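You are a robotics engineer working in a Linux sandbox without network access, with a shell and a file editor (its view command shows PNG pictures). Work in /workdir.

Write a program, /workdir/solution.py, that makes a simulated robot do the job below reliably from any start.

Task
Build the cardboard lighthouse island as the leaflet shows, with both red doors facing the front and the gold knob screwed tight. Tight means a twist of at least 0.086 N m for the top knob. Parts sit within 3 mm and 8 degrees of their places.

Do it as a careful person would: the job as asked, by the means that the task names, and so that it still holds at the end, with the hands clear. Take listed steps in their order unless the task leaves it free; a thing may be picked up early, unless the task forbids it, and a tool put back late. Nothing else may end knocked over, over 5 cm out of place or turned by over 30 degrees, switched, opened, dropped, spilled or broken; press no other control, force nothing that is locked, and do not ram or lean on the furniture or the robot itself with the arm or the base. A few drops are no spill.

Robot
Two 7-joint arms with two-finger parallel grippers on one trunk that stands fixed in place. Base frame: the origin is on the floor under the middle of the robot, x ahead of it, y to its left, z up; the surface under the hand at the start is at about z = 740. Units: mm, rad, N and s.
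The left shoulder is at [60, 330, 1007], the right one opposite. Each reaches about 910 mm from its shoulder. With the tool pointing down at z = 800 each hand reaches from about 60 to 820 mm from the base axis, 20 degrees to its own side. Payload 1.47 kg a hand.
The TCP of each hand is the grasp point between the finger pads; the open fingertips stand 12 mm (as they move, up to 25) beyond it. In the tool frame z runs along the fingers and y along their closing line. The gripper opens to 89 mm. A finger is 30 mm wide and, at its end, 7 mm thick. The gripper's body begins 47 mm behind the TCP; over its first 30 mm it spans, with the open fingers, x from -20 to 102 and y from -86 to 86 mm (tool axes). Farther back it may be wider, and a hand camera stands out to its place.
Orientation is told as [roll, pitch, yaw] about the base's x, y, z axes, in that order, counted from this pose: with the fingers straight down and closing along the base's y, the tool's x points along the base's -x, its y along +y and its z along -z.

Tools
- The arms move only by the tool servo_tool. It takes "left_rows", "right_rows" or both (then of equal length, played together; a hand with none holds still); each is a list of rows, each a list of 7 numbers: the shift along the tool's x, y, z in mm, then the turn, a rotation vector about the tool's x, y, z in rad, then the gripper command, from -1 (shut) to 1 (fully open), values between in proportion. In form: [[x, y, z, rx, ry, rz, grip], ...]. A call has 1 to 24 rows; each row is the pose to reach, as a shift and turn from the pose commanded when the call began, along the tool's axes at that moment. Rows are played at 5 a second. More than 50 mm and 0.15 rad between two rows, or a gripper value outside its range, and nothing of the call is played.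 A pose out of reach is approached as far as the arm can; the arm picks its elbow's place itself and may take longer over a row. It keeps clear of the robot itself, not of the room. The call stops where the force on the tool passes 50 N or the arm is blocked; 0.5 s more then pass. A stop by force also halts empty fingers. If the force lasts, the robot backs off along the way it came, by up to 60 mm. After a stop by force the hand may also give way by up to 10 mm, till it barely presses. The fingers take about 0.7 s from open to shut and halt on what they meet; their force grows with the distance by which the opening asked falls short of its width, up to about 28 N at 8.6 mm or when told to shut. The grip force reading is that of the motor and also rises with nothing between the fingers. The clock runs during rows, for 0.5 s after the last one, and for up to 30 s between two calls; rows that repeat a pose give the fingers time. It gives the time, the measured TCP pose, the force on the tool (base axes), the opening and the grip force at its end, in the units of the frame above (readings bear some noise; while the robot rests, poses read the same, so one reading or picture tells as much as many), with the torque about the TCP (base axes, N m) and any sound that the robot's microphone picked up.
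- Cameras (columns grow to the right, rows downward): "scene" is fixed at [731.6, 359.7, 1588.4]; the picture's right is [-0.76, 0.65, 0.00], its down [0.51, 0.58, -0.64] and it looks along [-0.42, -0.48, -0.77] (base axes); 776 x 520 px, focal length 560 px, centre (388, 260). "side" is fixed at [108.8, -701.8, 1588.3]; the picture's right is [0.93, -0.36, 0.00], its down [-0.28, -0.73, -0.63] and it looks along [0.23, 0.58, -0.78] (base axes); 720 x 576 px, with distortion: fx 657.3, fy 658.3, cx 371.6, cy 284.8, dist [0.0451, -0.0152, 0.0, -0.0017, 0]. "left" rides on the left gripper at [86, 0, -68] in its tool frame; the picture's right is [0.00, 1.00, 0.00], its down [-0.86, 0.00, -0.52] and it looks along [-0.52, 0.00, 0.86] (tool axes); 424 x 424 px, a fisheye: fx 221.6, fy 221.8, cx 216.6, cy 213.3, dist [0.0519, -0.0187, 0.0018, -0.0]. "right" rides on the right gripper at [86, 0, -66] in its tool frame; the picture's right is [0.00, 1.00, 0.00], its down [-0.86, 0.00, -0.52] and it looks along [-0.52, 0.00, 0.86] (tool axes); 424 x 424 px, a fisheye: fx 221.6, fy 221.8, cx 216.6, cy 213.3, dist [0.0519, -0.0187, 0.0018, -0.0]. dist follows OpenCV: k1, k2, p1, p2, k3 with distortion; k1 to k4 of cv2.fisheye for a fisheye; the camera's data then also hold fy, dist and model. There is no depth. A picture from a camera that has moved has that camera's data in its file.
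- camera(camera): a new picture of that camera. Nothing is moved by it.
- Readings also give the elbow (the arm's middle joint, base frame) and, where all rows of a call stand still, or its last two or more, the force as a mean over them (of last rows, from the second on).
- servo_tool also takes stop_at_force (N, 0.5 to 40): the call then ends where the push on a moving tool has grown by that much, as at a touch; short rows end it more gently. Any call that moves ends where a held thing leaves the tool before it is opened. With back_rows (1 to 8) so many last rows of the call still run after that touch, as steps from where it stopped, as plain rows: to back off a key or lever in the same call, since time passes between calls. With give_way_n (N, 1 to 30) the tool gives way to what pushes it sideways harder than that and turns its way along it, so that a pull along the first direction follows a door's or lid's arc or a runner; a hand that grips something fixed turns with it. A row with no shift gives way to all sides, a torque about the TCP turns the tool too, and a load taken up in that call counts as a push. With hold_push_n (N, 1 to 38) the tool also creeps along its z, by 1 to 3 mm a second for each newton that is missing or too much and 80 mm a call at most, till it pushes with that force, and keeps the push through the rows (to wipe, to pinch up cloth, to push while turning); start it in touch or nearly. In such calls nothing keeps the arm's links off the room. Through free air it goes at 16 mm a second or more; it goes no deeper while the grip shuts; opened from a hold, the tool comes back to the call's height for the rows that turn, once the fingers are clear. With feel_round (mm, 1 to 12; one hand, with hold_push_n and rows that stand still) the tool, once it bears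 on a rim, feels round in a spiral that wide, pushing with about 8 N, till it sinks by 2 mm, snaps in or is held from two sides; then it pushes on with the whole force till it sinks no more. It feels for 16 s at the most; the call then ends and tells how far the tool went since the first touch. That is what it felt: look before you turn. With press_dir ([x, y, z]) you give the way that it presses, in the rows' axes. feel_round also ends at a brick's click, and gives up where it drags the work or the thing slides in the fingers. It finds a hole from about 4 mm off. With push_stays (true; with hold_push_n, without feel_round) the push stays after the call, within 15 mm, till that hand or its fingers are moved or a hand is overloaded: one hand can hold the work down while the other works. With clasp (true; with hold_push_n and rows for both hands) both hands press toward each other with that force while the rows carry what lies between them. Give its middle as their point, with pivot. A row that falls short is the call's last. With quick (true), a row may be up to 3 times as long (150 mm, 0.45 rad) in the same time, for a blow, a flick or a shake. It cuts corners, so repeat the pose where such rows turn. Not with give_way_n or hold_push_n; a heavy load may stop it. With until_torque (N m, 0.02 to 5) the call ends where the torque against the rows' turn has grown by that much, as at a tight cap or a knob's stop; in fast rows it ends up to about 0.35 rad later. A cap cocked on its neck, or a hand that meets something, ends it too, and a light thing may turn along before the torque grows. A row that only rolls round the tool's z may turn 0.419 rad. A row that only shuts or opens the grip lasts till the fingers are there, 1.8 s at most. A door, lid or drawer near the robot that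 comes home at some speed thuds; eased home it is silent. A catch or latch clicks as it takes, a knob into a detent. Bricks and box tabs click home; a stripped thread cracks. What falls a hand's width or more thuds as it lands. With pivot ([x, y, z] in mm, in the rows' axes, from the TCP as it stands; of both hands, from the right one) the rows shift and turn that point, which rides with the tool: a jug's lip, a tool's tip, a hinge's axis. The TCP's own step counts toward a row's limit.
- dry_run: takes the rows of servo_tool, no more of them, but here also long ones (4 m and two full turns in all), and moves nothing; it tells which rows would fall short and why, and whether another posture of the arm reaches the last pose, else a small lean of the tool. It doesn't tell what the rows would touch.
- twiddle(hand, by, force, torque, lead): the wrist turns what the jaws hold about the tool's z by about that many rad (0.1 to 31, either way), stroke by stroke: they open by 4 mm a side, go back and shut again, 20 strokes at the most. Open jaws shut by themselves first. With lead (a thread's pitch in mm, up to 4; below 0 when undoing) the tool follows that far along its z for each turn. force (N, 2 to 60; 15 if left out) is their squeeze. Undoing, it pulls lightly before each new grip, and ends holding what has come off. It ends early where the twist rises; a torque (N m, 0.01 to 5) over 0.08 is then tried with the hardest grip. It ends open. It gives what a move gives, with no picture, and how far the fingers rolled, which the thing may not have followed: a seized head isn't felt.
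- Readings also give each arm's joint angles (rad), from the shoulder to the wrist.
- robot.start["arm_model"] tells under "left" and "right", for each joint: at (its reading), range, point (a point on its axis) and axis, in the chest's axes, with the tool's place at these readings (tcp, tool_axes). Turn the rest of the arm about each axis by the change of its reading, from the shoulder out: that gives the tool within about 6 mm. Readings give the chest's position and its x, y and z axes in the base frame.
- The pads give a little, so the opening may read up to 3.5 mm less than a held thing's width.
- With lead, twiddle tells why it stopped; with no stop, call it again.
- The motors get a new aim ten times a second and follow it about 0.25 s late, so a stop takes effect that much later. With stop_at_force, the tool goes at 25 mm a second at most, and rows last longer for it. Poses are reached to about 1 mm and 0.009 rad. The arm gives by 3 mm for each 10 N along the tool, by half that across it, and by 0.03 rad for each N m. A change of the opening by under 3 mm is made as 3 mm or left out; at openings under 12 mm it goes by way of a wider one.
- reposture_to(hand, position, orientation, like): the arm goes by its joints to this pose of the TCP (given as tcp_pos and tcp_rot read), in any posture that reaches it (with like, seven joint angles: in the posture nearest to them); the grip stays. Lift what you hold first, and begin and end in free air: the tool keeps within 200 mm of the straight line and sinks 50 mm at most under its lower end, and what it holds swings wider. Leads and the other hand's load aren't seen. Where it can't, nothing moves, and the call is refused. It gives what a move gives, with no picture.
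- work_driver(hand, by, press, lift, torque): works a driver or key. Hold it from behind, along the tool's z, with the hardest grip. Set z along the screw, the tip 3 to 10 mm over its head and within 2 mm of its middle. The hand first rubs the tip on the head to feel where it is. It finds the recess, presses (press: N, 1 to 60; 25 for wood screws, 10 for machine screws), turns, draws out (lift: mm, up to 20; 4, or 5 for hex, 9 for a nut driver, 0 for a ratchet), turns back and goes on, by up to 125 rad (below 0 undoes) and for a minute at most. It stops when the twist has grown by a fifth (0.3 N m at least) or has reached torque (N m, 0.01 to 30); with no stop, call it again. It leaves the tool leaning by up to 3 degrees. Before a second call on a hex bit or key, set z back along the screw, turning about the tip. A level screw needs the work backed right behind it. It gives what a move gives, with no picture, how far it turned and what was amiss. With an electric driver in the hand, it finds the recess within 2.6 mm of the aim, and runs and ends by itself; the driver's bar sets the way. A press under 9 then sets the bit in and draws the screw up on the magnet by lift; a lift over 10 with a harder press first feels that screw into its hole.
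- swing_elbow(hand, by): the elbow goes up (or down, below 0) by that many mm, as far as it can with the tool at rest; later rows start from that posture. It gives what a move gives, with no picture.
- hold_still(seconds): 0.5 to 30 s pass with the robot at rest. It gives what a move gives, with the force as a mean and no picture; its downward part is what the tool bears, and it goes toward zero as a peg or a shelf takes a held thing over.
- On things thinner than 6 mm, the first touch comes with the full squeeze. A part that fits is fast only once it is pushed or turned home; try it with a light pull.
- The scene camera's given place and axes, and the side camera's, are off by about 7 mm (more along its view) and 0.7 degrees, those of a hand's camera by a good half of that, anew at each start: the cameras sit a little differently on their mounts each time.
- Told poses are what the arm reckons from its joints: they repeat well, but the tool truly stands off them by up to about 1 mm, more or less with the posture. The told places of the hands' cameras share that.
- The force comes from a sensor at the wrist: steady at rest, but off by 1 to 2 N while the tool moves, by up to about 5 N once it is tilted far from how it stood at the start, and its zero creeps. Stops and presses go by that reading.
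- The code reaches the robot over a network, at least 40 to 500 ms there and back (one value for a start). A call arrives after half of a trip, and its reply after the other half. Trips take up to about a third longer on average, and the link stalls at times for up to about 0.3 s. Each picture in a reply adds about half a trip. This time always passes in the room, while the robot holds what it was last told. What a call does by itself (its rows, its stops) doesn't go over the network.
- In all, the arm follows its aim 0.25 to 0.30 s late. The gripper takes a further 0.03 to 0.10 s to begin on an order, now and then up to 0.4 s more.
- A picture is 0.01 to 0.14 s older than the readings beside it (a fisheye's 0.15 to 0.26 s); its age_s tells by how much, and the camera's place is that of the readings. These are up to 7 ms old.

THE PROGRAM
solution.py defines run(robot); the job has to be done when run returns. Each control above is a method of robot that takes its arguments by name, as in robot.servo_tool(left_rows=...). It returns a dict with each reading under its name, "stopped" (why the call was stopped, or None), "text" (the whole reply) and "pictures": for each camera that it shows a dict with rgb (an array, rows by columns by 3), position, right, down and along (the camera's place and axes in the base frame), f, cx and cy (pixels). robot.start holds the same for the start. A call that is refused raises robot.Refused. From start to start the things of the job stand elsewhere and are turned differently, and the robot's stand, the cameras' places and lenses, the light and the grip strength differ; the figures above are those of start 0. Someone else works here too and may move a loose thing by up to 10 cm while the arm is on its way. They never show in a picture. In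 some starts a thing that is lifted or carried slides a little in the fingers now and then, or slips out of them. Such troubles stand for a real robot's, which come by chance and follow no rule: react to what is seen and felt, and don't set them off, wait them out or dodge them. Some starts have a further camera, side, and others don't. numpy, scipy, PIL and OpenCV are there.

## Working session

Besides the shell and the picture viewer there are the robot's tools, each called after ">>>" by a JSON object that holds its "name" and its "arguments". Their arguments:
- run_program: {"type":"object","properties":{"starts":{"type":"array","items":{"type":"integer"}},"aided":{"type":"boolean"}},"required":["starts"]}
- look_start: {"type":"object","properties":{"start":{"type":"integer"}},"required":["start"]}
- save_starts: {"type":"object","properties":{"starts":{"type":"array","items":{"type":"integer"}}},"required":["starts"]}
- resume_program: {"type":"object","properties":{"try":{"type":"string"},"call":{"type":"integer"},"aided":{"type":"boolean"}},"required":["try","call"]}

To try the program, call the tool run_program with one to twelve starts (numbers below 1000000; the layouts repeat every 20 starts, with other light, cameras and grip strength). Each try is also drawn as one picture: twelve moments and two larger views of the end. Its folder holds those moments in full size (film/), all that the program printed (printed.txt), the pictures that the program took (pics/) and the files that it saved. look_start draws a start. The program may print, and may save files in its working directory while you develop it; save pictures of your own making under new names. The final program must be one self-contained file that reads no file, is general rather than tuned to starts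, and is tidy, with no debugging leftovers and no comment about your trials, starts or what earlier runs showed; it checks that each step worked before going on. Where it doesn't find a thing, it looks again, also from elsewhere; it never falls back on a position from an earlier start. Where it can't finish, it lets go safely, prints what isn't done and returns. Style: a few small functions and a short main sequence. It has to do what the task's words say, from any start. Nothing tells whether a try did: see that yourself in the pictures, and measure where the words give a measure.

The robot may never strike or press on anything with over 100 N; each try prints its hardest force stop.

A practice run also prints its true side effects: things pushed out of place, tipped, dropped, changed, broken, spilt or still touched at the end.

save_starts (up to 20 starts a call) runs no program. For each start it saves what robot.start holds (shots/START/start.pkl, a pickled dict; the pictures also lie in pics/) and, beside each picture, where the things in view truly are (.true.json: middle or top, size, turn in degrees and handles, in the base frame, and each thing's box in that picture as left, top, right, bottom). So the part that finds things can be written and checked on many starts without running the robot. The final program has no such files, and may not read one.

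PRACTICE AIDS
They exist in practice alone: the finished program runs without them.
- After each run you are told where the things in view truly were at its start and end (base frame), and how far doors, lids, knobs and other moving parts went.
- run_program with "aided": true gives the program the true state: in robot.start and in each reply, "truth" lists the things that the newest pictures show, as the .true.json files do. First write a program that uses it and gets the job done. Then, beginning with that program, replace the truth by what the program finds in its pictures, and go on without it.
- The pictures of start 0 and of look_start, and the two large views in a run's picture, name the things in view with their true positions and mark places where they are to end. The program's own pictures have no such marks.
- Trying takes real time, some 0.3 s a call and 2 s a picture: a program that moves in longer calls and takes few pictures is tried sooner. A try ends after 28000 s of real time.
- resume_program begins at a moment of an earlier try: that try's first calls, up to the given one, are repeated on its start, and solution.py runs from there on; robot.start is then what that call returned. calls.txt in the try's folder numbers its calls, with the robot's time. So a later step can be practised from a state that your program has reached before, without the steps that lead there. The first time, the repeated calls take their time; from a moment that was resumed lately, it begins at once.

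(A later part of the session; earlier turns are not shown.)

```bash
cd /workdir/dev; cat src/20_kit.py src/40_find.py
```

```text
# ---------------------------------------------------------------- the kit
# A part's frame lies in the middle of its underside, z up, a door facing -x.
# The board's frame lies on the mat under the middle of the sea, x away from the front.

ROUND = 24


class Part(Shape):
    """A loose part. Its shape is the same after each of so many turns about z and, if it is plain, upside down.

    grips are (bottom, top, yaw, width), a door is (distance from the axis, half its width), a stem its length."""

    def __init__(self, colour, solids, holes, grips, turns=ROUND, door=None, stem=None):
        super().__init__(solids + ([disc(5.9, 0, stem)] if stem else []), holes)
        self.colour, self.grips, self.turns, self.door, self.stem = colour, grips, turns, door, stem
        self.coloured, self.middle = solids, np.mean([s.middle for s in solids[:2]], 0)
        self.height, self.body = self.corners[:, 2].max(), np.vstack([s.corners for s in solids])
        self.plain, self.flip = len(solids) == 1 and not stem, up(self.height) @ DOWN


def peg(diameter, bottom, top, at):
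    tip = [(diameter * np.cos(a), top + diameter / 2 * (np.sin(a) - 1)) for a in (0, 0.6, 1.2)]
    return turned([(diameter, bottom)] + tip, at)


def tiers(steps, bottom=0):
    """Discs on top of each other from (diameter, top) pairs."""
    bottoms = [bottom] + [top for _, top in steps]
    return [disc(diameter, z, top) for (diameter, top), z in zip(steps, bottoms)]


def bored(colour, steps, bore=10.6):
    return Part(colour, tiers(steps), [(0, 0, steps[-1][1], bore)], [(0, steps[0][1], 0, steps[0][0])])


SEA, ISLAND, ROD_TOP, STUD_TOP, PEG_TOP = 20, 32, 194.5, 207, 84
ROD, BUOY_PEG, MOORING, PLOT = (30, 62), (-66, 95), (-58, -78), (52, -36)
COTTAGE_PEGS, BOAT_PEGS = [(52, -21), (52, -51)], [(-58, -62), (-58, -94)]
TREE_HOLES = [(-26, 18), (-6, -36)]
SHORE = [(84, 70), (58, 108), (10, 112), (-22, 92), (-44, 50), (-50, 12), (-36, -30), (-12, -66), (28, -92),
         (66, -88), (84, -60)]
MAT_GUESS, TABLE, HOLDER_BOTTOM = 749, -9, 6

MAT = Shape([box((-205, 355), (-360, 360), (TABLE, 0))])
BASE = Shape([box((-89.6, 89.6), (-124.5, 124.5), (3.3, SEA)), prism(SHORE, SEA, ISLAND),
              turned([(10, ISLAND), (10, 192), (6.5, ROD_TOP)], ROD), peg(6, ROD_TOP, STUD_TOP, ROD),
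              peg(5.8, SEA, 47.5, BUOY_PEG)]
             + [peg(6, ISLAND, PEG_TOP, at) for at in COTTAGE_PEGS] + [peg(4.6, SEA, 32, at) for at in BOAT_PEGS],
             [(*at, ISLAND, 6.3) for at in TREE_HOLES])
HOLDER = Shape([box((90, 130), (-335, -175), (0, 22))])
LEAFLET = Shape([Solid([(x, y, z) for y in (-210, 210) for x, z in ((152, 0), (305, 265), (325, 0))])])
CLUTTER = Shape(LEAFLET.solids + [box((-2000, -215), (-2000, 2000), (-50, TABLE))])

HULL = [(x * i, y * j) for x, y in ((0, 30), (9, 22), (13, 10)) for i in (1, -1) for j in (1, -1)]
FLAG = [(x, y, z) for x in (-1.3, 1.3) for y, z in ((-2, 22.7), (-31.5, 22.7), (-8, 66.8), (-2, 66.8))]
PARTS = {
    'tower foot': Part('grey', [disc(58, 0, 20)], [(0, 0, 20, 10.6)],
                       [(0, 20, yaw, 58) for yaw in range(0, 360, 15)], door=(29, 6)),
    'large white drum': bored('pale', [(53, 16)]),
    'large red drum': bored('red', [(49, 16)]),
    'middle white drum': bored('pale', [(45, 16)]),
    'middle red drum': bored('red', [(41, 16)]),
    'small white drum': bored('pale', [(37, 16)]),
    'small red drum': bored('red', [(33, 16)]),
    'gallery disc': bored('black', [(52, 12)]),
    'lantern drum': bored('yellow', [(30, 20)]),
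    'tower roof': bored('red', [(42, 8), (32, 12), (22, 16)]),
    'gold knob': Part('gold', [disc(15.8, 0, 11.5), turned([(21, 11.5), (24.5, 13.7), (24.5, 22.8), (21.6, 25.5),
                                                            (12, 27.4)])], [], [(13, 23, 0, 24.5), (0, 8, 0, 15.8)]),
    'buoy': bored('yellow', [(24, 12), (16, 20)], 6.6),
    'boat': Part('orange', [prism(HULL, 0, 16)], [(0, y, 16, 5.8) for y in (-16, 0, 16)], [(0, 16, 90, 26)], 2),
    'cottage': Part('pale', [box((-17, 17), (-24, 24), (0, 24))], [(0, y, 24, 6.6) for y in (-15, 15)],
                    [(0, 24, 0, 48), (0, 24, 90, 34), (0, 24, 180, 48), (0, 24, 270, 34)], 2, door=(17, 5)),
    'sail': Part('cream', [Solid(FLAG)], [], [(50, 72, 90, 6), (50, 72, 270, 6)], 1, stem=72),
    'cottage roof': Part('orange', [box((-x, x), (-27, 27), zs) for x, zs in ((21, (0, 8)), (15, (8, 12)), (9, (12, 16)))],
                         [(0, y, 16, 6.6) for y in (-15, 15)], [(0, 16, 0, 54), (0, 8, 90, 42)], 2),
    'fir tree': Part('fir', tiers([(32, 32), (25, 40), (18, 48), (10, 56)], 20), [], [(20, 32, 0, 32)], stem=20),
    'chimney pot': bored('black', [(15, 16)], 6.6),
}


# Heights above its place: over stroke a part is clear of its peg or hole, at meets a near miss stops it,
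# under caught it is surely on, and at rests it can go no lower.
Step = collections.namedtuple('Step', 'name place stroke meets caught rests')


def leaflet_steps():
    def step(name, at, z, entry, narrows=0.4, rests=0):
        meets = entry - z - narrows
        return Step(name, frame((*at, z)), entry - z, meets, max(meets - 4.5, (meets + rests) / 2), rests)

    steps, z = [], ISLAND
    for name in list(PARTS)[:10]:
        steps.append(step(name, ROD, z, STUD_TOP, narrows=STUD_TOP - ROD_TOP + 0.8))
        z += PARTS[name].height
    steps += [step('gold knob', ROD, z, STUD_TOP, rests=5.7), step('buoy', BUOY_PEG, SEA, 47.5),
              step('boat', MOORING, SEA, 32), step('cottage', PLOT, ISLAND, PEG_TOP),
              step('sail', MOORING, SEA, SEA + 16), step('cottage roof', PLOT, ISLAND + 24, PEG_TOP)]
    steps += [step('fir tree', at, SEA, ISLAND) for at in TREE_HOLES]
    return steps + [step('chimney pot', at, ISLAND + 40, PEG_TOP) for at in COTTAGE_PEGS]


# ---------------------------------------------------------------- the hand (tool frame)

OPEN = 88.9


def fingertip(opening):
    """How far the fingertips stand beyond the TCP."""
    return np.interp(opening, [0, 22, 45, 67, OPEN], [24.4, 25.2, 23.8, 19.6, 12])


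@functools.lru_cache(None)
def fingers(opening):
    gap, tip = opening / 2, fingertip(opening)
    knuckle = 54 + 0.42 * opening, -34 - 0.3 * opening
    link = [(gap, tip - 42), (gap + 14, tip - 40), knuckle, (knuckle[0], knuckle[1] - 14), (30, -70), (gap / 2, -47)]
    return [solid for s in (1, -1) for solid in (
        box((-15, 15), (s * gap, s * (gap + 7.8)), (tip - 12, tip)),
        box((-15, 15), (s * gap, s * (gap + 13.5)), (tip - 43, tip - 10)),
        Solid([(x, s * y, z) for x in (-14, 14) for y, z in link]))]


PALM = Solid([(x, y, z) for y in (-54, 54) for x, z in ((-24, -47), (32, -47), (38, -160), (-38, -160))])
BEHIND_PALM = [box((-57, -30), (-19, 19), (-123, -80)), disc(100, -290, -150),
               Solid([(x, y, z) for y in (-17, 17) for x, z in ((70, -76), (99, -64), (112, -88), (35, -132), (32, -112))])]
BODY_POINTS = np.vstack([solid.surface(9) for solid in [PALM] + BEHIND_PALM]
                        + [grid((-24, 33), (-32, 33), -47, 4).reshape(-1, 3)])


@functools.lru_cache(None)
def hand_points(*openings):
    """Points all over the hand with its fingers at each of the openings."""
    return np.vstack([BODY_POINTS] + [solid.surface(6) for opening in openings for solid in fingers(opening)])


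# ---------------------------------------------------------------- finding parts

GOOD_MATCH, SURE_MATCH = 0.25, 0.55


class Thing:
    """A part at a pose, with how well the pictures match it (0 to 1) and how much of them it explains."""

    def __init__(self, name, pose, match=1.0, evidence=0.0):
        self.name, self.part, self.pose, self.match, self.evidence = name, PARTS[name], pose, match, evidence

    @property
    def middle(self):
        return apply(self.pose, self.part.middle)

    @property
    def tilted(self):
        return abs(self.pose[2, 2]) < np.cos(6 * DEG)

    def covers(self, point, margin=8):
        """Whether a point lies within the thing's outline as seen from above."""
        return any(solid.top(self.pose, point, margin) > -np.inf for solid in self.part.coloured)


def best_views(views, points, screens, count=4):
    """The nearest views that show most of the points."""
    distances = [norm(view.camera[:3, 3] - points.mean(0)) for view in views]
    clear = [i for i in np.argsort(distances) if views[i].sees(points, screens).mean() > 0.7]
    return [views[i] for i in clear[:count] if distances[i] < 1.6 * distances[clear[0]]]


def colour_match(views, part, pose):
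    """The share of a part's silhouettes that has its colour, less that of the bands round them."""
    hits, area, spill, band = sum(view.colour_counts(part, pose) for view in views)
    return hits / max(area, 1) - spill / max(band, 1)


def fit_silhouette(thing, views, sigma):
    """Moves a thing till its silhouette covers its colour best."""
    def moved(x):
        return frame(thing.middle + x[:3] * sigma[:3], x[3:] * sigma[3:]) @ frame(-thing.middle) @ thing.pose

    best = optimize.minimize(lambda x: 0.004 * x @ x - colour_match(views, thing.part, moved(x)), np.zeros(6),
                             method='Nelder-Mead', options={'initial_simplex': np.eye(7, 6) - 0.15, 'maxfev': 160})
    return Thing(thing.name, moved(best.x))


def refit(thing, views, screens, sigma, reaches, pivot=None, least_colour=0):
    pivot = frame(thing.middle) if pivot is None else pivot
    pose, support = fit_pose(views, thing.part, thing.pose, sigma, reaches, screens, pivot)
    colour = np.sqrt(max(colour_match(views, thing.part, pose), least_colour))
    return Thing(thing.name, pose, colour * support.mean(), colour * (support - 0.33).sum())


def spots(views, screens, backdrops, table_height, plane, colours, quorum):
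    """Colour and middle of each patch on a grid of points that a quorum of the views agree on.

    What is seen against one of the backdrops doesn't count."""
    def weight(view):
        rays = points - view.camera[:3, 3]
        behind = points + rays * (table_height - 1 - points[:, 2:]) / np.minimum(rays[:, 2:], -1)
        return (view.sees(points, screens) & view.sees(behind, backdrops)) / norm(rays, axis=1) ** 4

    points, step = plane.reshape(-1, 3), norm((plane[0, 0] - plane[0, 1])[:2])
    weights = np.array([weight(view) for view in views])
    weights = (weights / (weights.sum(0) + 1e-13)).reshape(len(views), *plane.shape[:2])
    pixels = [view.pixels(plane) for view in views]
    for colour in colours:
        share = sum(w * sample(view.colours[colour], at) for view, w, at in zip(views, weights, pixels))
        depth = ndimage.gaussian_filter(ndimage.distance_transform_edt(ndimage.binary_fill_holes(share > quorum)), 1)
        peaks = (depth == ndimage.maximum_filter(depth, 30 // step)) & (depth * step > 3) & (depth * step < 36)
        for peak in map(tuple, np.argwhere(peaks)):
            core = (norm(plane - plane[peak], axis=-1) < 25) & (depth > 0.7 * depth[peak])
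            if peaks[peak]:
                peaks[core] = False
                yield colour, plane[core].mean(0)


def resting(name, floor, spot, turn):
    """A part that is turned so and rests at a spot; floor gives the heights under points."""
    part, pose = PARTS[name], turn.copy()
    pose[:2, 3] = (spot - apply(turn, part.middle))[:2]
    corners = apply(pose, np.vstack([part.corners, (part.corners + np.roll(part.corners, 9, 0)) / 2]))
    return Thing(name, up(np.max(floor(corners) - corners[:, 2])) @ pose)


def standing_guesses(name, floor, spot):
    """The ways a part may stand at a spot, level, in the holder or over an edge, with the doubt in height and tilt."""
    part, around = PARTS[name], ring(28, 0, count=16)
    uphill = unit((floor(spot + around) - floor(spot)) @ around)
    on_edge = floor(spot + 28 * uphill) > floor(spot - 6 * uphill) + 1
    for yaw in np.arange(0, 360 / part.turns, 30) * DEG:
        for raised in (0, HOLDER_BOTTOM) if part.stem else (0,):
            level = resting(name, floor, spot, spin(yaw))
            level.pose[2, 3] = floor(spot) + raised
            yield level, (0.5, 0.03) if part.stem else (0.05, 0.003)
        for lean in (14 * DEG, 26 * DEG) if on_edge else ():
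            yield resting(name, floor, spot, frame(turn=lean * np.cross(uphill, (0, 0, 1))) @ spin(yaw)), (1.5, 0.08)


def fallen_guesses(name, floor, spot):
    """The ways in which a part may lean, lie or stand on its head at a spot."""
    part = PARTS[name]
    for tilt, roll in itertools.product((35, 65, 90, 115, 150, 180), range(0, 360 // part.turns, 90)):
        for yaw in range(0, 360 // part.turns if tilt == 180 else 360, 30) if tilt <= 90 or not part.plain else ():
            turn = spin(yaw * DEG) @ frame(turn=(0, tilt * DEG, 0)) @ spin(roll * DEG)
            yield resting(name, floor, spot, turn), (3, 0.12)


def is_steady(thing, floor):
    """Whether a thing neither floats nor sinks in, and has its middle over where it touches the floor."""
    points = apply(thing.pose, thing.part.points)
    gaps = points[:, 2] - floor(points, -2)
    touching = cv2.convexHull(np.float32(points[gaps < gaps.min() + 2.5, :2]))
    return abs(gaps.min()) < 3 and cv2.pointPolygonTest(touching, thing.middle[:2].tolist(), True) > -2.5


def best_fit(views, screens, floor, guesses, count):
    """Fits so many of the guesses that cover their colour best; returns the best fit in a list, if there is one."""
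    scored = [(colour_match(views, thing.part, thing.pose), thing, doubt) for thing, doubt in guesses]
    fits = []
    for colour, thing, (height, tilt) in sorted(scored, key=lambda guess: -guess[0])[:count]:
        sigma = np.array([5, 5, height, tilt, tilt, 0.3])
        if colour > 0.15:
            fits.append(refit(fit_silhouette(thing, views, sigma), views, screens, sigma / 4, (3, 2, 1.5)))
        if colour > 0.25 and height < 2:
            fits.append(refit(thing, views, screens, sigma, (5, 4, 3, 2, 1.5)))
    for thing in fits:
        if tilt_of(thing.pose) > 10 * DEG:
            thing.evidence *= 0.8 if is_steady(thing, floor) else 0.4
    return sorted(fits, key=lambda thing: -thing.evidence)[:1]


def identify(views, screens, floor, spot, names, lost):
    """Fits of the named parts at a spot; if none of them stands there plainly, the lost ones may have fallen."""
    views, fits = best_views(views, ring(15, spot[2], spot, 8), screens), []
    best = functools.partial(best_fit, views, screens, floor)
    for name in names if views else ():
        fits += best(standing_guesses(name, floor, spot), 3)
    for name in lost if views and all(thing.match < SURE_MATCH for thing in fits) else ():
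        for rough in best(fallen_guesses(name, floor, spot), 3) if name in names else ():
            fits += [rough] + best(fallen_guesses(name, floor, rough.middle), 12)
            fits += best(standing_guesses(name, floor, rough.middle), 3)
    return fits


def wall_redness(views, screens, part, poses, heights):
    """For each of a part's poses, how red its wall is at these heights where the door would be."""
    depth, half_width = part.door
    patch = [(-depth, y, z) for y in np.linspace(-half_width, half_width, 7) for z in heights]
    points, outward = np.array([apply(pose, patch) for pose in poses]), -np.array(poses)[:, :3, 0]
    red, weight = np.zeros(len(poses)), np.zeros(len(poses))
    for view in views:
        rays = view.camera[:3, 3] - points.mean(1)
        facing = (unit(rays) * outward).sum(1) * view.sees(points.mean(1), screens)
        share = (facing > 0.25) * facing / norm(rays, axis=1) ** 4
        tint = np.log(sample(view.rgb, view.pixels(points)) + 4).mean(1) @ (1, -1, 0) - view.tan[0]
        red, weight = red + share * tint, weight + share
    return red / (weight + 1e-20)


def door_pose(thing, views, screens):
    """A thing's pose with the door on its -x side and reaching to its underside; None if no view shows the door."""
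    part, redness = thing.part, functools.partial(wall_redness, views, screens, thing.part)
    turns = np.arange(0, 360, 2 if part.turns == ROUND else 180) * DEG
    red = redness([thing.pose @ spin(turn) for turn in turns], part.height / 2 + np.arange(-4, 4, 2))
    if red.max() < 0.12:
        return None
    near = (abs(wrap(turns - turns[red.argmax()])) < 0.5) * (red - 0.6 * red.max()).clip(0)
    pose = thing.pose @ spin(np.angle(near @ np.exp(1j * turns)))
    flipped = pose @ part.flip @ spin(np.pi)
    low, high = redness([pose, flipped], (2.5, 3.5))
    print('      red', round(red.max(), 2), round(low, 2), round(high, 2))  #LOG
    return flipped if high > low + 0.2 else pose
```

```bash
cd /workdir/dev; cat src/60_plan.py src/30_view.py
```

```text
# ---------------------------------------------------------------- room for the hand, and grasps

MARGINS, TIGHTNESS = (2, 4, 8, 14), np.array([3, 1.2, 0.3, 0])
DEPTHS = -2, -0.7, 0.3, 1.3, 2.5, 4, 5.5, 7
NEIGHBOURHOOD = grid((-50, 51), (-50, 51), 0, 10).reshape(-1, 3)
MEETING_PLACE = np.array([330, 0, MAT_GUESS + 320])


class Room:
    """The heights of all that stands on the table, widened by each of the margins."""

    def __init__(self, board, bodies):
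        cells = grid((-100, 1100), (-750, 750), 0, 2)
        heights = np.full(cells.shape[:2], board[2, 3] + TABLE, np.float32)
        for shape, pose in bodies:
            for solid in shape.solids:
                i, j = self.cells(apply(pose, solid.corners))
                window = np.s_[max(i.min() - 2, 0):i.max() + 3, max(j.min() - 2, 0):j.max() + 3]
                heights[window] = np.maximum(heights[window], solid.top(pose, cells[window], 1))
        discs = [cv2.getStructuringElement(cv2.MORPH_ELLIPSE, (margin + 1, margin + 1)) for margin in MARGINS]
        self.heights = np.dstack([cv2.dilate(heights, kernel) for kernel in discs])

    @staticmethod
    def cells(points):
        return np.clip((points[:, :2] + (101, 751)) // 2, 0, (599, 749)).astype(int).T

    def over(self, points):
        """The heights at the points' x and y, for each margin."""
        return self.heights[tuple(self.cells(points))]

    def crowding(self, place):
        """By how much things stand higher than a place, on average, within a hand's width of it."""
        return (self.over(place + NEIGHBOURHOOD)[:, -1] - place[2]).clip(0).mean()

    def rise(self, hand, tool, points):
        """For each margin, how far the tool has to rise for these points of it to be clear."""
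        spare = np.where(points[:, 2] < -45, 8, 2)
        points = np.vstack([apply(tool, points) - spare[:, None] * (0, 0, 1), hand.wrist_points(tool)])
        return (self.over(points) - points[:, 2:]).max(0)


@functools.lru_cache(None)
def grasps(name, by_stem):
    """(cost, the tool's pose in the part's frame, width) of each way to hold a part."""
    part, found = PARTS[name], []
    grips = [(0, 16, yaw, 6) for yaw in range(0, 360 // part.turns, 15)] if by_stem else part.grips
    for bottom, top, yaw, width in grips:
        tip, band = fingertip(width), np.outer(np.linspace(bottom, top, 40), (0, 0, 1))
        for pitch, aside, deep in itertools.product([*range(-120, 121, 15), -8, 8], (0, -9, 9, -16, 16), DEPTHS):
            grasp = (frame(band.mean(0), (0, 0, yaw * DEG)) @ DOWN @ frame(turn=(0, pitch * DEG, 0))
                     @ frame((aside, 0, deep - tip)))
            x, _, z = apply(inv(grasp), band).T
            held = np.mean((abs(x) < 14) & (z < tip)) * (top - bottom)
            awkward = 1.5 * (grasp[2, 0] < 0) + 3 * abs(grasp[2, 2] - 0.45) - 0.1 * min(deep, 3) if by_stem else 0
            if held > 3.5:
                found.append((0.2 * max(12 - held, 0) - 0.01 * held + 0.04 * abs(aside) + awkward, grasp, width))
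    return found


def lean_cost(tools):
    lean = np.arccos(np.clip(-tools[..., 2, 2], -1, 1))
    return np.where(lean < 63 * DEG, 0.7 * (lean / (30 * DEG)) ** 2, np.inf)


def best_pose(hand, room, tools, width, may_rise, headroom):
    """(cost, tool) of the best among the tool's poses. It may stop short by may_rise and needs headroom above."""
    best, points = (np.inf, None), hand_points(round(width), round(width + GAP))
    for cost, tool in zip(lean_cost(tools), tools):
        if cost < best[0] and abs(hand.wound(tool) - np.pi) < 152 * DEG and hand.overreach(up(headroom) @ tool) < 0:
            rise = room.rise(hand, tool, points).clip(0)
            cost += np.where(rise <= may_rise, TIGHTNESS + 0.025 * rise, np.inf).min()
            cost += 0.03 * abs(hand.wound(tool) - np.pi)
            cost += sum(norm((tool - bad)[:2, 3]) < 30 and norm(turn_of(inv(bad) @ tool)) < 0.4 for bad in hand.shunned)
            if cost < best[0]:
                best = cost, tool
    return best


def alike(name, pose, flipped_too=False):
    """The poses in which a part looks the same as in this one."""
    part = PARTS[name]
    count = 1 if part.door else part.turns
    sides = [pose, pose @ part.flip] if flipped_too and part.plain and not part.door else [pose]
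    return np.array([side @ spin(2 * np.pi * i / count) for side in sides for i in range(count)])


def seat_limits(step):
    """How far above its place a part may be left to slide down its peg, and the headroom needed."""
    return max(step.caught - 12, 0), step.stroke + 35


class Plan:
    """A hand's best grasp to take a part from a source pose and to set it at a step's seat; one may be left out.

    suits is a further test of the grasp and its width."""

    def __init__(self, hand, room, step, source=None, seat=None, suits=None):
        by_stem = seat is None and bool(suits and PARTS[step.name].stem)
        ends = [] if source is None else [(alike(step.name, source, flipped_too=True), 1.6 * by_stem, 60)]
        ends += [] if seat is None else [(alike(step.name, seat), *seat_limits(step))]
        options = [(cost, cost + sum(lean_cost(end[0] @ grasp).min() for end in ends), grasp, width)
                   for cost, grasp, width in grasps(step.name, by_stem)]
        self.hand, self.cost, self.grasp, self.width, self.take, unsuited = hand, 12, None, 0, None, []
        for cost, bound, grasp, width in sorted(options, key=lambda option: option[1]):
            if bound >= self.cost:
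                break
            if any(np.allclose(grasp[:3, :3], other[:3, :3]) for other in unsuited):
                continue
            tools = []
            for poses, may_rise, headroom in ends:
                if cost < self.cost:
                    more, tool = best_pose(hand, room, poses @ grasp, width, may_rise, headroom)
                    cost, tools = cost + more, tools + [tool]
            points = apply(grasp, hand_points(round(width + 3)))
            if cost < self.cost and all(solid.depth(points).max() < 0 for solid in PARTS[step.name].solids):
                if not suits or suits(grasp, width):
                    self.cost, self.grasp, self.width, self.take = cost, grasp, width, tools[0]
                else:
                    unsuited.append(grasp)

    def __bool__(self):
        return self.take is not None


def hands_apart(between, giver_width, taker_width):
    """Whether the taker's way in to a pose in the giver's frame and the giver's way out are clear of each other."""
    solids = fingers(round(giver_width + GAP)) + [PALM] + BEHIND_PALM
    points = hand_points(round(taker_width + GAP))
    margins = np.where(points[:, 2] < -45, 12, 2.5)
    poses = [up(out) @ between @ up(-back) for out, back in ((0, 0), (0, 25), (20, 0))]
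    return all((solid.depth(apply(T, points)) < -margins).all() for T in poses for solid in solids)


def plan_meeting(giver, taker, name, held, held_width, grasp, width):
    """The giver's pose that offers a part which it holds by one grasp, and the taker's pose for another; or None."""
    options, load = [], Thing(name, inv(held))
    for between in alike(name, load.pose) @ grasp:
        for lean, yaw in itertools.product((30, 45, 60, 72), range(0, 360, 30)):
            offer = frame(turn=(-giver.side * lean * DEG, 0, 0)) @ tool_at((0, 0, 0), yaw * DEG)
            offer[:3, 3] = MEETING_PLACE - apply(offer, load.middle)
            take = offer @ between
            if take[1, 2] * taker.side < -0.3 and take[2, 2] < -0.4:
                twists = np.array([giver.wound(offer), taker.wound(take)]) - np.pi
                cost = (lean * DEG) ** 2 + norm(split_lean(take)[1]) ** 2 + 0.3 * twists @ twists
                options += [(cost, offer, between)] if max(abs(twists)) < 120 * DEG else []
    for _, offer, between in sorted(options, key=lambda option: option[0])[:60]:
        if hands_apart(between, held_width, width):
            return offer, offer @ between
    return None


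# ---------------------------------------------------------------- pictures and edge fitting

HUES = {'tan': (0, 0.03), 'pale': (-0.18, -0.22), 'red': (0.75, -0.12), 'orange': (0.37, 0.49), 'yellow': (0, 0.7),
        'green': (-0.62, 0.24), 'blue': (-0.7, -0.55)}


def camera_frame(picture):
    u, _, v = np.linalg.svd(np.array([picture['right'], picture['down'], picture['along']], float).T)
    T = frame(picture['position'])
    T[:3, :3] = u @ v
    return T


def sample(image, pixels):
    pixels = np.asarray(pixels, np.float32)
    rows = pixels.reshape(len(pixels), -1, 2)
    return cv2.remap(image, rows, None, cv2.INTER_LINEAR).reshape(pixels.shape[:-1] + image.shape[2:])


class View:
    """A hand camera's picture with the poses of the tool and the camera; tan is the mat's usual tone in it."""

    def __init__(self, picture, tool, mount, opening, tan=None):
        self.lens = {key: picture[key] for key in ('f', 'fy', 'cx', 'cy', 'dist')}
        self.rgb = picture['rgb'].astype(np.float32)
        self.tool, self.camera, self.tan = tool, tool @ mount, tan
        self.screens = [(Shape(fingers(round(opening)) + [PALM]), tool)]

    def contrast(self):
        """Brightness and two colour differences at twice the size, for finding edges."""
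        red, green, blue = np.moveaxis(self.rgb, -1, 0)
        contrast = np.dstack([(red + green + blue) / 3, (red - green) * 1.2, (blue - (red + green) / 2) * 1.2])
        return cv2.resize(contrast, None, fx=2, fy=2, interpolation=cv2.INTER_CUBIC)

    def tones(self):
        """Two measures of hue and one of brightness for each pixel."""
        smooth = cv2.GaussianBlur(self.rgb, (0, 0), 0.7)
        red, green, blue = np.moveaxis(np.log(smooth + 4) + 0.45 * (smooth / 255) ** 6, -1, 0)
        return np.dstack([red - green, green - blue, (red + green + blue) / 3])

    def mat_tones(self, board):
        points = apply(board, grid((-200, 140), (-350, 350), 0, 8).reshape(-1, 3))
        return sample(self.tones(), self.pixels(points))[self.sees(points, [(BASE, board), (LEAFLET, board)])]

    def colours(self):
        """A mask for each colour of the parts, judged against the tan of the mat."""
        tone = self.tones() - self.tan
        near = tone[(norm(tone[..., :2], axis=-1) < 0.07) & (abs(tone[..., 2]) < 0.7)]
        tone = tone - (np.median(near, 0) if len(near) > 3000 else 0)
        nearest = np.argmin([norm(tone[..., :2] - hue, axis=-1) for hue in HUES.values()], 0)
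        masks = {name: nearest == i for i, name in enumerate(HUES)}
        masks['gold'] = norm(tone[..., :2] - (0.1, 0.47), axis=-1) < 0.23
        masks['black'] = masks['pale'] & (tone[..., 2] < -0.3)
        masks['grey'] = masks['pale'] & (abs(tone[..., 2] + 0.2) < 0.75)
        masks['cream'] = (masks['pale'] | masks['tan']) & (tone[..., :2].sum(-1) < -0.1) & (tone[..., 2] > -0.55)
        masks['pale'] &= tone[..., 2] > -0.55
        bright = np.log(self.rgb[..., 1] + 4)
        grain = cv2.GaussianBlur(abs(bright - cv2.GaussianBlur(bright, (0, 0), 1.5)), (0, 0), 2.5)
        patches = ndimage.label(ndimage.binary_opening(masks['green'] & (grain < 0.03), iterations=4))[0]
        lawn = (patches > 0) & (np.bincount(patches.ravel())[patches] > 2500)
        masks['fir'] = masks['green'] & ~ndimage.binary_dilation(lawn, iterations=4)
        return {name: mask.astype(np.uint8) for name, mask in masks.items()}

    def project(self, points):
        """Pixels of points given in the camera's frame."""
        lens, k = self.lens, self.lens['dist']
        off_axis = np.hypot(points[..., 0], points[..., 1]) + 1e-9
        angle = np.arctan2(off_axis, points[..., 2]).clip(0, 1.6)
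        bent = angle * (1 + k[0] * angle ** 2 + k[1] * angle ** 4 + k[2] * angle ** 6 + k[3] * angle ** 8)
        return points[..., :2] * (bent / off_axis)[..., None] * (lens['f'], lens['fy']) + (lens['cx'], lens['cy'])

    def pixels(self, points):
        return self.project(apply(inv(self.camera), points))

    def sees(self, points, screens=()):
        """Which points lie in the picture, hidden neither by the hand nor by (shape, pose) screens."""
        pixels, size = self.pixels(points), np.array(self.rgb.shape[1::-1])
        seen = (norm(pixels - size / 2, axis=1) < 0.53 * size[0]) & ((pixels > 4) & (pixels < size - 5)).all(1)
        for shape, pose in [*self.screens, *screens]:
            back = inv(pose)
            seen[seen] = ~shape.hides(apply(back, points[seen]), apply(back, self.camera[:3, 3]))
        return seen

    def colour_counts(self, part, pose):
        """The pixels of a part's colour and all pixels, in its silhouette and in a band round it."""
        corners = [self.pixels(apply(pose, solid.corners)) for solid in part.coloured]
        low = np.maximum(np.vstack(corners).min(0).astype(int) - 5, 0)
        high = np.maximum(np.vstack(corners).max(0).astype(int) + 6, 0)
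        mask = self.colours[part.colour][low[1]:high[1], low[0]:high[0]]
        if min(mask.shape) < 8:
            return np.zeros(4)
        inside = np.zeros(mask.shape, np.uint8)
        for pixels in corners:
            cv2.fillConvexPoly(inside, cv2.convexHull(np.int32((pixels - low) * 16)), 1, shift=4)
        band = cv2.dilate(inside, np.ones((7, 7))) - inside
        return np.array([(mask * inside).sum(), inside.sum(), (mask * band).sum(), band.sum()], float)

    def edges(self, pixels, normals, reach):
        """The offset (px) and strength of the likeliest edge along each normal."""
        steps = np.arange(-reach - 1, reach + 1.01, 0.25)
        line = pixels[:, None] + steps[:, None] * normals[:, None]
        along = (normals[:, ::-1] * (1, -1))[:, None]
        profile = sum(sample(self.contrast, (line + a * along) * 2 + 0.5) for a in (-0.8, 0, 0.8)) / 3
        slope, steps = norm(profile[:, 6:] - profile[:, :-6], axis=-1), steps[4:-4]
        peaks = (slope[:, 1:-1] >= slope[:, :-2]) & (slope[:, 1:-1] >= slope[:, 2:])
        merit = peaks * slope[:, 1:-1] * np.exp(-(steps / reach) ** 2)
        best, row = merit.argmax(1), np.arange(len(pixels))
        a, b, c = (slope[row, best + i] for i in range(3))
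        fine = np.clip(0.5 * (a - c) / np.minimum(a - 2 * b + c, -1e-6), -1, 1)
        return steps[best] + 0.25 * fine, b * peaks[row, best]


def match_outline(view, shape, to_camera, screens, reach):
    """A shape's visible outline points, the picture's edges next to them, the normals and weights."""
    eye = inv(to_camera)[:3, 3]
    distance = norm(eye - shape.corners.mean(0))
    points, directions = shape.outline(eye, max(distance / 130, np.ptp(shape.corners, axis=0).max() / 90))
    seen = view.sees(apply(view.camera @ to_camera, points), screens)
    points, directions = points[seen], directions[seen]
    if not len(points):
        return points, np.zeros((0, 2)), np.zeros((0, 2)), np.zeros(0), np.zeros(0)
    pixels = view.project(apply(to_camera, points))
    tangents = view.project(apply(to_camera, points + 0.2 * directions)) - pixels
    normals = unit(tangents)[:, ::-1] * (1, -1)
    offsets, strengths = view.edges(pixels, normals, reach)
    return points, pixels + offsets[:, None] * normals, normals, np.clip((strengths - 3) / 18, 0, 1), offsets


def fit(sights, placing, sigma, reaches):
    """Fits parameters with prior 0 +- sigma to the edges in (view, shape, screens) sights.

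    placing(parameters) gives each shape's pose in its camera's frame. Returns the parameters and, for each
    outline point, how well it lies on an edge (0 to 1)."""
    sigma = np.asarray(sigma, float)
    x = np.zeros(len(sigma))

    def misses(at):
        return np.concatenate([((view.project(apply(T, m[0])) - m[1]) * m[2]).sum(1)
                               for (view, _, _), T, m in zip(sights, placing(at * sigma), matches)])

    for reach in reaches:
        matches = [match_outline(view, shape, T, screens, reach)
                   for (view, shape, screens), T in zip(sights, placing(x * sigma))]
        trust, miss = np.concatenate([m[3] for m in matches]), misses(x)
        if len(miss) < 10:
            return x * sigma, np.zeros(1)
        slopes = np.stack([misses(x + step) - miss for step in 1e-3 * np.eye(len(x))], 1) / 1e-3
        step = np.zeros(len(x))
        for _ in range(6):
            weights = trust / (1 + ((miss + slopes @ step) / (0.25 * reach)) ** 2) / (0.4 * reach) ** 2
            step = -np.linalg.solve(slopes.T @ (slopes * weights[:, None]) + np.eye(len(x)),
                                    slopes.T @ (weights * miss) + x)
        x += step
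    return x * sigma, np.sqrt(trust) * np.exp(-((miss + slopes @ step) / 0.7) ** 2)


def fit_pose(views, shape, pose, sigma, reaches, screens=(), pivot=None):
    """Refines a pose by shifts along and turns about the axes of a pivot frame, by default at the shape's middle."""
    pivot = frame(apply(pose, shape.middle)) if pivot is None else pivot
    before, after = [inv(view.camera) @ pivot for view in views], inv(pivot) @ pose

    def placing(x):
        moved = frame(x[:3], x[3:]) @ after
        return [T @ moved for T in before]

    x, support = fit([(view, shape, screens) for view in views], placing, sigma, reaches)
    return pivot @ frame(x[:3], x[3:]) @ after, support


def spot_base(view):
    """The board's rough pose from the blue sea and the green island in it, or None."""
    step = 3
    plane = grid((50, 950), (-600, 600), MAT_GUESS + SEA, step)
    red, green, blue = np.moveaxis(sample(view.rgb, view.pixels(plane)) + 8, -1, 0)
    sea, land = (blue > 1.5 * red) & (blue > 1.1 * green), (green > 1.3 * red) & (green > 1.1 * blue)
    both = cv2.morphologyEx((sea | land).astype(np.uint8), cv2.MORPH_CLOSE, np.ones((3, 3)))
    count, labels = cv2.connectedComponents(cv2.morphologyEx(both, cv2.MORPH_OPEN, np.ones((5, 5))))
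    worth = [min((sea & (labels == i)).sum(), (land & (labels == i)).sum()) for i in range(1, count)]
    if max(worth, default=0) * step ** 2 < 8000:
        return None
    patch = labels == 1 + np.argmax(worth)
    middle, size, angle = cv2.minAreaRect(plane[patch & sea][:, :2].astype(np.float32))
    if abs(max(size) - 249) > 30 or abs(min(size) - 179) > 25:
        return None
    yaw = angle * DEG + (np.pi / 2 if size[0] > size[1] else 0)
    if (plane[patch & land][:, :2].mean(0) - middle) @ (np.cos(yaw), np.sin(yaw)) < 0:
        yaw += np.pi
    return frame((*middle, MAT_GUESS), (0, 0, wrap(yaw)))


def fit_mount(sights, told, error_of):
    """The camera's place on the hand, the errors of the joints' readings and the board's pose.

    sights are (view, the board's pose in its camera, weight); error_of gives what joint errors do to a view."""
    def unpack(x):
        return told @ frame(4 * x[:3], 0.007 * x[3:6]), 0.002 * x[6:13], start @ frame(x[13:16], (0, 0, x[16] / 100))

    def misses(x):
        mount, errors, board = unpack(x)
        gaps = [(inv(board) @ error_of(view, errors) @ view.tool @ mount @ seen, weight) for view, seen, weight in sights]
        return np.concatenate([x[:13], x[15:16]] + [w * np.r_[T[:3, 3] / 0.4, turn_of(T) / 0.004] for T, w in gaps])

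    start = sights[0][0].camera @ sights[0][1]
    start = frame((*start[:2, 3], MAT_GUESS), (0, 0, yaw_of(start)))
    return unpack(optimize.least_squares(misses, np.zeros(17), loss='soft_l1').x)


def calibrate_views(views, told, error_of):
    """Sets the views' cameras right; returns the camera's place on the hand and the board's pose, or None."""
    guesses = [spot_base(view) for view in views[:4]]
    for doubt, reaches in (10, (8, 6, 4, 3, 2, 1.5)), (3, (5, 4, 3, 2, 1.5)), (2, (3, 2, 1.5)):
        fits = [(view, *fit_pose([view], BASE, guess, [doubt] * 3 + [0.015] * 3, reaches))
                for view, guess in zip(views, guesses) if guess is not None]
        sights = [(view, inv(view.camera) @ pose, min(support.sum() / 700, 1))
                  for view, pose, support in fits if support.mean() > 0.6]
        if len(sights) < 3:
            return None
        mount, errors, board = fit_mount(sights, told, error_of)
        for view in views:
            view.camera = error_of(view, errors) @ view.tool @ mount
        guesses = [board] * len(views)
    print('   calibration', np.round([s.mean() for _, _, s in fits], 2), errors * 1000, board[:3, 3], mount[:3, 3])  #LOG
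    return mount, board
```

```bash
cd /workdir/dev; cat src/10_geo.py; cat build.py rec.py x.py drop.py plain.py ed.py
```

```text
import collections
import functools
import itertools

import cv2
import numpy as np
from scipy import ndimage, optimize
from scipy.spatial import ConvexHull
from scipy.spatial.transform import Rotation

# ---------------------------------------------------------------- frames (4 x 4, mm)

DEG = np.pi / 180
norm = np.linalg.norm
inv = np.linalg.inv


def frame(shift=(0, 0, 0), turn=(0, 0, 0)):
    T = np.eye(4)
    T[:3, :3] = cv2.Rodrigues(np.array(turn, float))[0]
    T[:3, 3] = shift
    return T


def spin(angle):
    return frame(turn=(0, 0, angle))


def up(height):
    return frame((0, 0, height))


def apply(T, points):
    return np.asarray(points) @ T[:3, :3].T + T[:3, 3]


def turn_of(T):
    return Rotation.from_matrix(T[:3, :3]).as_rotvec()


def yaw_of(T):
    return np.arctan2(T[1, 0], T[0, 0])


def tilt_of(T):
    return np.arccos(np.clip(T[2, 2], -1, 1))


def wrap(angle):
    return (angle + np.pi) % (2 * np.pi) - np.pi


def unit(v):
    return v / np.maximum(norm(v, axis=-1, keepdims=True), 1e-9)


def grid(xs, ys, z, step):
    x, y = np.meshgrid(np.arange(*xs, step), np.arange(*ys, step), indexing='ij')
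    return np.dstack([x, y, np.full(x.shape, float(z))])


DOWN = frame(turn=(0, np.pi, 0))

# ---------------------------------------------------------------- shapes


class Solid:
    """A convex body, kept as its faces' planes and its edges."""

    def __init__(self, corners):
        hull = ConvexHull(corners)
        self.corners, self.triangles = hull.points[hull.vertices], hull.points[hull.simplices]
        self.middle = (self.corners.min(0) + self.corners.max(0)) / 2
        self.radius = norm(self.corners - self.middle, axis=1).max()
        self.planes = hull.equations[np.unique(hull.equations.round(4), axis=0, return_index=True)[1]]
        face, k = np.nonzero(hull.neighbors > np.arange(len(hull.neighbors))[:, None])
        sides = hull.equations[np.stack([face, hull.neighbors[face, k]], 1)]
        ends = hull.points[np.stack([hull.simplices[face, (k + 1) % 3], hull.simplices[face, (k + 2) % 3]], 1)]
        cosine = (sides[:, 0, :3] * sides[:, 1, :3]).sum(1)
        real = cosine < 0.99999
        self.ends, self.sides, self.sharp = ends[real], sides[real], cosine[real] < 0.5

    def edges_seen(self, eye):
        facing = self.sides @ np.append(eye, 1) > 0
        return self.ends[(facing[:, 0] != facing[:, 1]) | (facing[:, 0] & self.sharp)]

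    def hides(self, points, eye):
        """Which points have this body between them and the eye."""
        rays = eye - points
        along = np.clip(((self.middle - points) * rays).sum(1) / (rays * rays).sum(1), 0, 1)
        near = norm(points + along[:, None] * rays - self.middle, axis=1) < self.radius
        depth = points[near] @ self.planes[:, :3].T + self.planes[:, 3] + 0.05
        rate = rays[near] @ self.planes[:, :3].T
        crossing = -depth / np.where(abs(rate) < 1e-9, 1e-9, rate)
        enter = np.where(rate < -1e-9, crossing, 0).max(1, initial=0)
        near[near] = enter < np.where(rate >= -1e-9, crossing, 1).min(1, initial=1)
        return near

    def depth(self, points):
        """How deep the points lie inside; below zero outside."""
        return -(points @ self.planes[:, :3].T + self.planes[:, 3]).max(1)

    def surface(self, spacing):
        count = int(2 * self.radius / spacing) + 1
        mix = np.array([(i, j, count - i - j) for i in range(count + 1) for j in range(count + 1 - i)]) / count
        points = (mix @ self.triangles).reshape(-1, 3)
        return np.vstack([self.corners, points[np.unique((points / spacing).round(), axis=0, return_index=True)[1]]])

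    def top(self, pose, points, wider=0):
        """The height of the posed body's upper surface over the points' x and y; -inf beside it."""
        planes = self.planes @ inv(pose)
        planes[:, 3] -= wider * norm(planes[:, :2], axis=1)
        rise = np.where(abs(planes[:, 2]) < 1e-6, 1e-6, planes[:, 2])
        heights = -(points[..., :2] @ planes[:, :2].T + planes[:, 3]) / rise
        top = heights[..., rise > 0].min(-1)
        return np.where(top >= heights[..., rise < 0].max(-1), top, -np.inf)


def ring(radius, z, at=(0, 0), count=36):
    angles = np.arange(count) * 2 * np.pi / count
    radius *= 2 / (1 + np.cos(np.pi / count))
    return np.c_[at[0] + radius * np.cos(angles), at[1] + radius * np.sin(angles), np.full(count, float(z))]


def turned(profile, at=(0, 0)):
    """A round body from (diameter, z) pairs."""
    count = 36 if max(d for d, _ in profile) > 12 else 16
    return Solid(np.vstack([ring(d / 2, z, at, count) for d, z in profile]))


def disc(diameter, bottom, top, at=(0, 0)):
    return turned([(diameter, bottom), (diameter, top)], at)


def prism(polygon, bottom, top):
    return Solid([(x, y, z) for x, y in polygon for z in (bottom, top)])


def box(xs, ys, zs):
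    return prism([(x, y) for x in xs for y in ys], *zs)


class Shape:
    """Solids and the rims of the holes (x, y, z, diameter) in their tops."""

    def __init__(self, solids, holes=()):
        self.solids, self.holes = solids, holes
        self.corners = np.vstack([s.corners for s in solids])
        self.middle = (self.corners.min(0) + self.corners.max(0)) / 2
        rims = [ring(d / 2, z, (x, y), 16) for x, y, z, d in holes]
        self.rims = [np.stack([r, np.roll(r, 1, 0)], 1) for r in rims]

    def points(self):
        return np.vstack([solid.surface(5) for solid in self.solids])

    def joined(self, other, pose):
        """This shape with another that stands upright in it."""
        holes = [(*apply(pose, hole[:3]), hole[3]) for hole in other.holes]
        return Shape(self.solids + [Solid(apply(pose, s.corners)) for s in other.solids], [*self.holes, *holes])

    def hides(self, points, eye):
        return np.any([s.hides(points, eye) for s in self.solids], 0)

    def outline(self, eye, spacing):
        """Evenly spaced points on the edges that the eye sees, and the edges' directions."""
        ends = np.vstack([s.edges_seen(eye) for s in self.solids] + self.rims)
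        lengths = norm(ends[:, 1] - ends[:, 0], axis=1)
        total = np.cumsum(lengths)
        marks = np.arange(spacing / 2, total[-1], spacing)
        i = np.searchsorted(total, marks)
        directions = (ends[i, 1] - ends[i, 0]) / lengths[i, None]
        points = ends[i, 1] - directions * (total[i] - marks)[:, None]
        seen = ~self.hides(points, eye)
        return points[seen], directions[seen]
#!/usr/bin/env python3
# build.py [extra.py ...] : dev build (with recorder and LOG lines); build.py final : clean build
import glob,sys,re,os
os.chdir('/workdir/dev')
src=''.join(open(f).read() for f in sorted(glob.glob('src/*.py')))
open('sol.py','w').write(src)
if sys.argv[1:]==['final']:
    src=''.join(l for l in src.splitlines(True) if not l.rstrip().endswith('#LOG'))
else:
    src+=''.join('\n\n'+open(f).read() for f in sys.argv[1:])+open('rec.py').read()
open('../solution.py','w').write(src); compile(src,'solution.py','exec'); print(len(src.splitlines()),'lines')


# ---- dev recorder
import pickle as _pk, time as _tm, traceback as _tb
np.set_printoptions(precision=2, suppress=True, linewidth=170)
class _Rec:
    def __init__(s, r):
        s._r = r; s.start = r.start; s.Refused = r.Refused; s.n = 0; s.f = open('rec.pkl', 'wb'); _pk.dump(('start', {}, r.start), s.f)
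    def __getattr__(s, k):
        def call(**kw):
            try: rep = getattr(s._r, k)(**kw)
            except s.Refused as e:
                _pk.dump((k, kw, 'REFUSED ' + str(e)), s.f); s.f.flush(); raise
            s.n += 1; _pk.dump((k, kw, rep), s.f); s.f.flush(); return rep
        return call
_run = run
def run(robot):
    _run(_Rec(robot))
import types as _ty, sys as _sy
_m = _ty.ModuleType('sol'); _m.__dict__.update(globals()); _sy.modules['sol'] = _m
Step.__new__.__defaults__ = (0, 0)
for _c in (Table, Hand, Thing, Part, Shape, Solid, Plan, View, Step): _c.__module__ = 'sol'
def load_state(robot, path):
    n, table, more = _pk.load(open('/workdir/runs/' + path, 'rb')); robot.n = n
    for h in table.hands: h.robot = robot
    for t in table.loose + [m for m in more if isinstance(m, Thing)]: t.part = PARTS[t.name]
    table.steps = leaflet_steps()[-len(table.steps):]
    return (table, *more)
def save_state(table, tag, *more):
    robot = table.hands[0].robot
    for h in table.hands: h.robot = None
    open('states.txt', 'a').write(f'{tag} {robot.n}\n')
    _pk.dump((robot.n, table, more), open(f'state_{tag}.pkl', 'wb'))
    for h in table.hands: h.robot = robot
import builtins as _bi
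def print(*a, **k):
    with open('log.txt', 'a') as f: _bi.print(*a, file=f)
    if not str(a[0]).startswith((' ', '==', 'left', 'right')): _bi.print(*a)
def run(robot):
    hand = Hand(robot, 'right'); left = Hand(robot, 'left')
    def like(tool): return [0.15 - hand.side * hand.bearing(tool[:3, 3]), 0, 0, 1.7, 0, 1.3, hand.wound(tool) - np.pi]
    def rep(tool):
        angles = Rotation.from_matrix((tool @ DOWN)[:3, :3]).as_euler('xyz'); t0 = hand.reply['time_s']
        try:
            hand.reply = robot.reposture_to(hand=hand.name, position=tool[:3, 3].tolist(), orientation=angles.tolist(), like=like(tool))
            print(' rep', tool[:3, 3], round(hand.wound(tool) / DEG), hand.joints, round(hand.reply['time_s'] - t0, 1), hand.is_at(tool), hand.reply['stopped'])
        except robot.Refused as e: print(' refused', e)
    def dry(poses):
        k = len(poses) // 24 + 1; poses = poses[::-1][::k][::-1]
        rows = [[*map(float, T[:3, 3]), *map(float, turn_of(T)), 1] for T in (inv(hand.pose) @ p for p in poses)]
        r = robot.dry_run(right_rows=rows); print(' dry', {k: v for k, v in r.items()})
    left.reposture()
    rng = np.random.default_rng(1)
    for i in range(14):
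        a = np.array([rng.uniform(230, 480), rng.uniform(-450, -100), 1075]); b = np.array([rng.uniform(380, 480), rng.uniform(-150, 100), 1040])
        A = hand.within_reach(hand.upright_at(a, rng.uniform(30, 330) * DEG)); B = hand.within_reach(hand.upright_at(b, rng.uniform(30, 330) * DEG))
        rep(A)
        ok = hand.go(up(-50) @ A); print(' down', ok, hand.joints)
        poses = hand.path(hand.pose, B, 45)
        dry(poses)
        ok = hand.go(B); print(' across', B[:3, 3], round(hand.wound(B) / DEG), ok, hand.joints)
        hand.go(hand.within_reach(up(35) @ hand.pose))
# test patch: lets some parts fall on their first carry, to exercise the recovery
_reach, _dropped, _rng = Table.reach, set(), []
DROP_P = 0.25
def _dropping(self, hand, goal):
    if not _rng: _rng.append(np.random.default_rng(int(abs(hand.robot.start['left_tcp_pos'][0]) * 10 + hand.robot.start['pictures']['left']['rgb'].sum()) % 100000))
    key = len(self.steps)
    if hand.load and key not in _dropped:
        _dropped.add(key)
        if _rng[0].random() < DROP_P:
            poses = [hand.pose]
            for w in self.way(hand, goal): poses += hand.path(poses[-1], w, 45)
            k = min(int(_rng[0].uniform(0.25, 0.85) * len(poses)) + 1, 20); poses = (poses + poses[-1:] * 3)[1:k + 3]
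            rows = [[*map(float, T[:3, 3]), *map(float, turn_of(T)), float(2 * (hand.asked + (9 if i >= k - 2 else 0)) / OPEN - 1)] for i, T in enumerate(inv(hand.pose) @ p for p in poses)]
            hand.order('servo_tool', **{hand.name + '_rows': rows})
            print('   DROP', hand.load.name, hand.pose[:3, 3], 'board', self.board[:3, 3], hand.reply['stopped'])
            hand.set_fingers(hand.asked); hand.check_load()
    return _reach(self, hand, goal)
Table.reach = _dropping
_plain = [[378.7, 101.0, 1064.9, 434.9, -229.1, 1096.3], [420.1, 193.5, 1058.0, 450.9, -104.7, 1039.5]]
_dr = Table.reach
Table.reach = lambda self, hand, goal: (_reach if hand.robot.start['left_tcp_pos'] + hand.robot.start['right_tcp_pos'] in _plain else _dr)(self, hand, goal)
def sub(p,a,b):
    p='/workdir/dev/src/'+p; s=open(p).read(); assert s.count(a)==1,(p,a,s.count(a)); open(p,'w').write(s.replace(a,b))
def cut(p,a,b,new):
    p='/workdir/dev/src/'+p; s=open(p).read(); i=s.index(a); j=s.index(b,i) if b else len(s); open(p,'w').write(s[:i]+new+s[j:])
```

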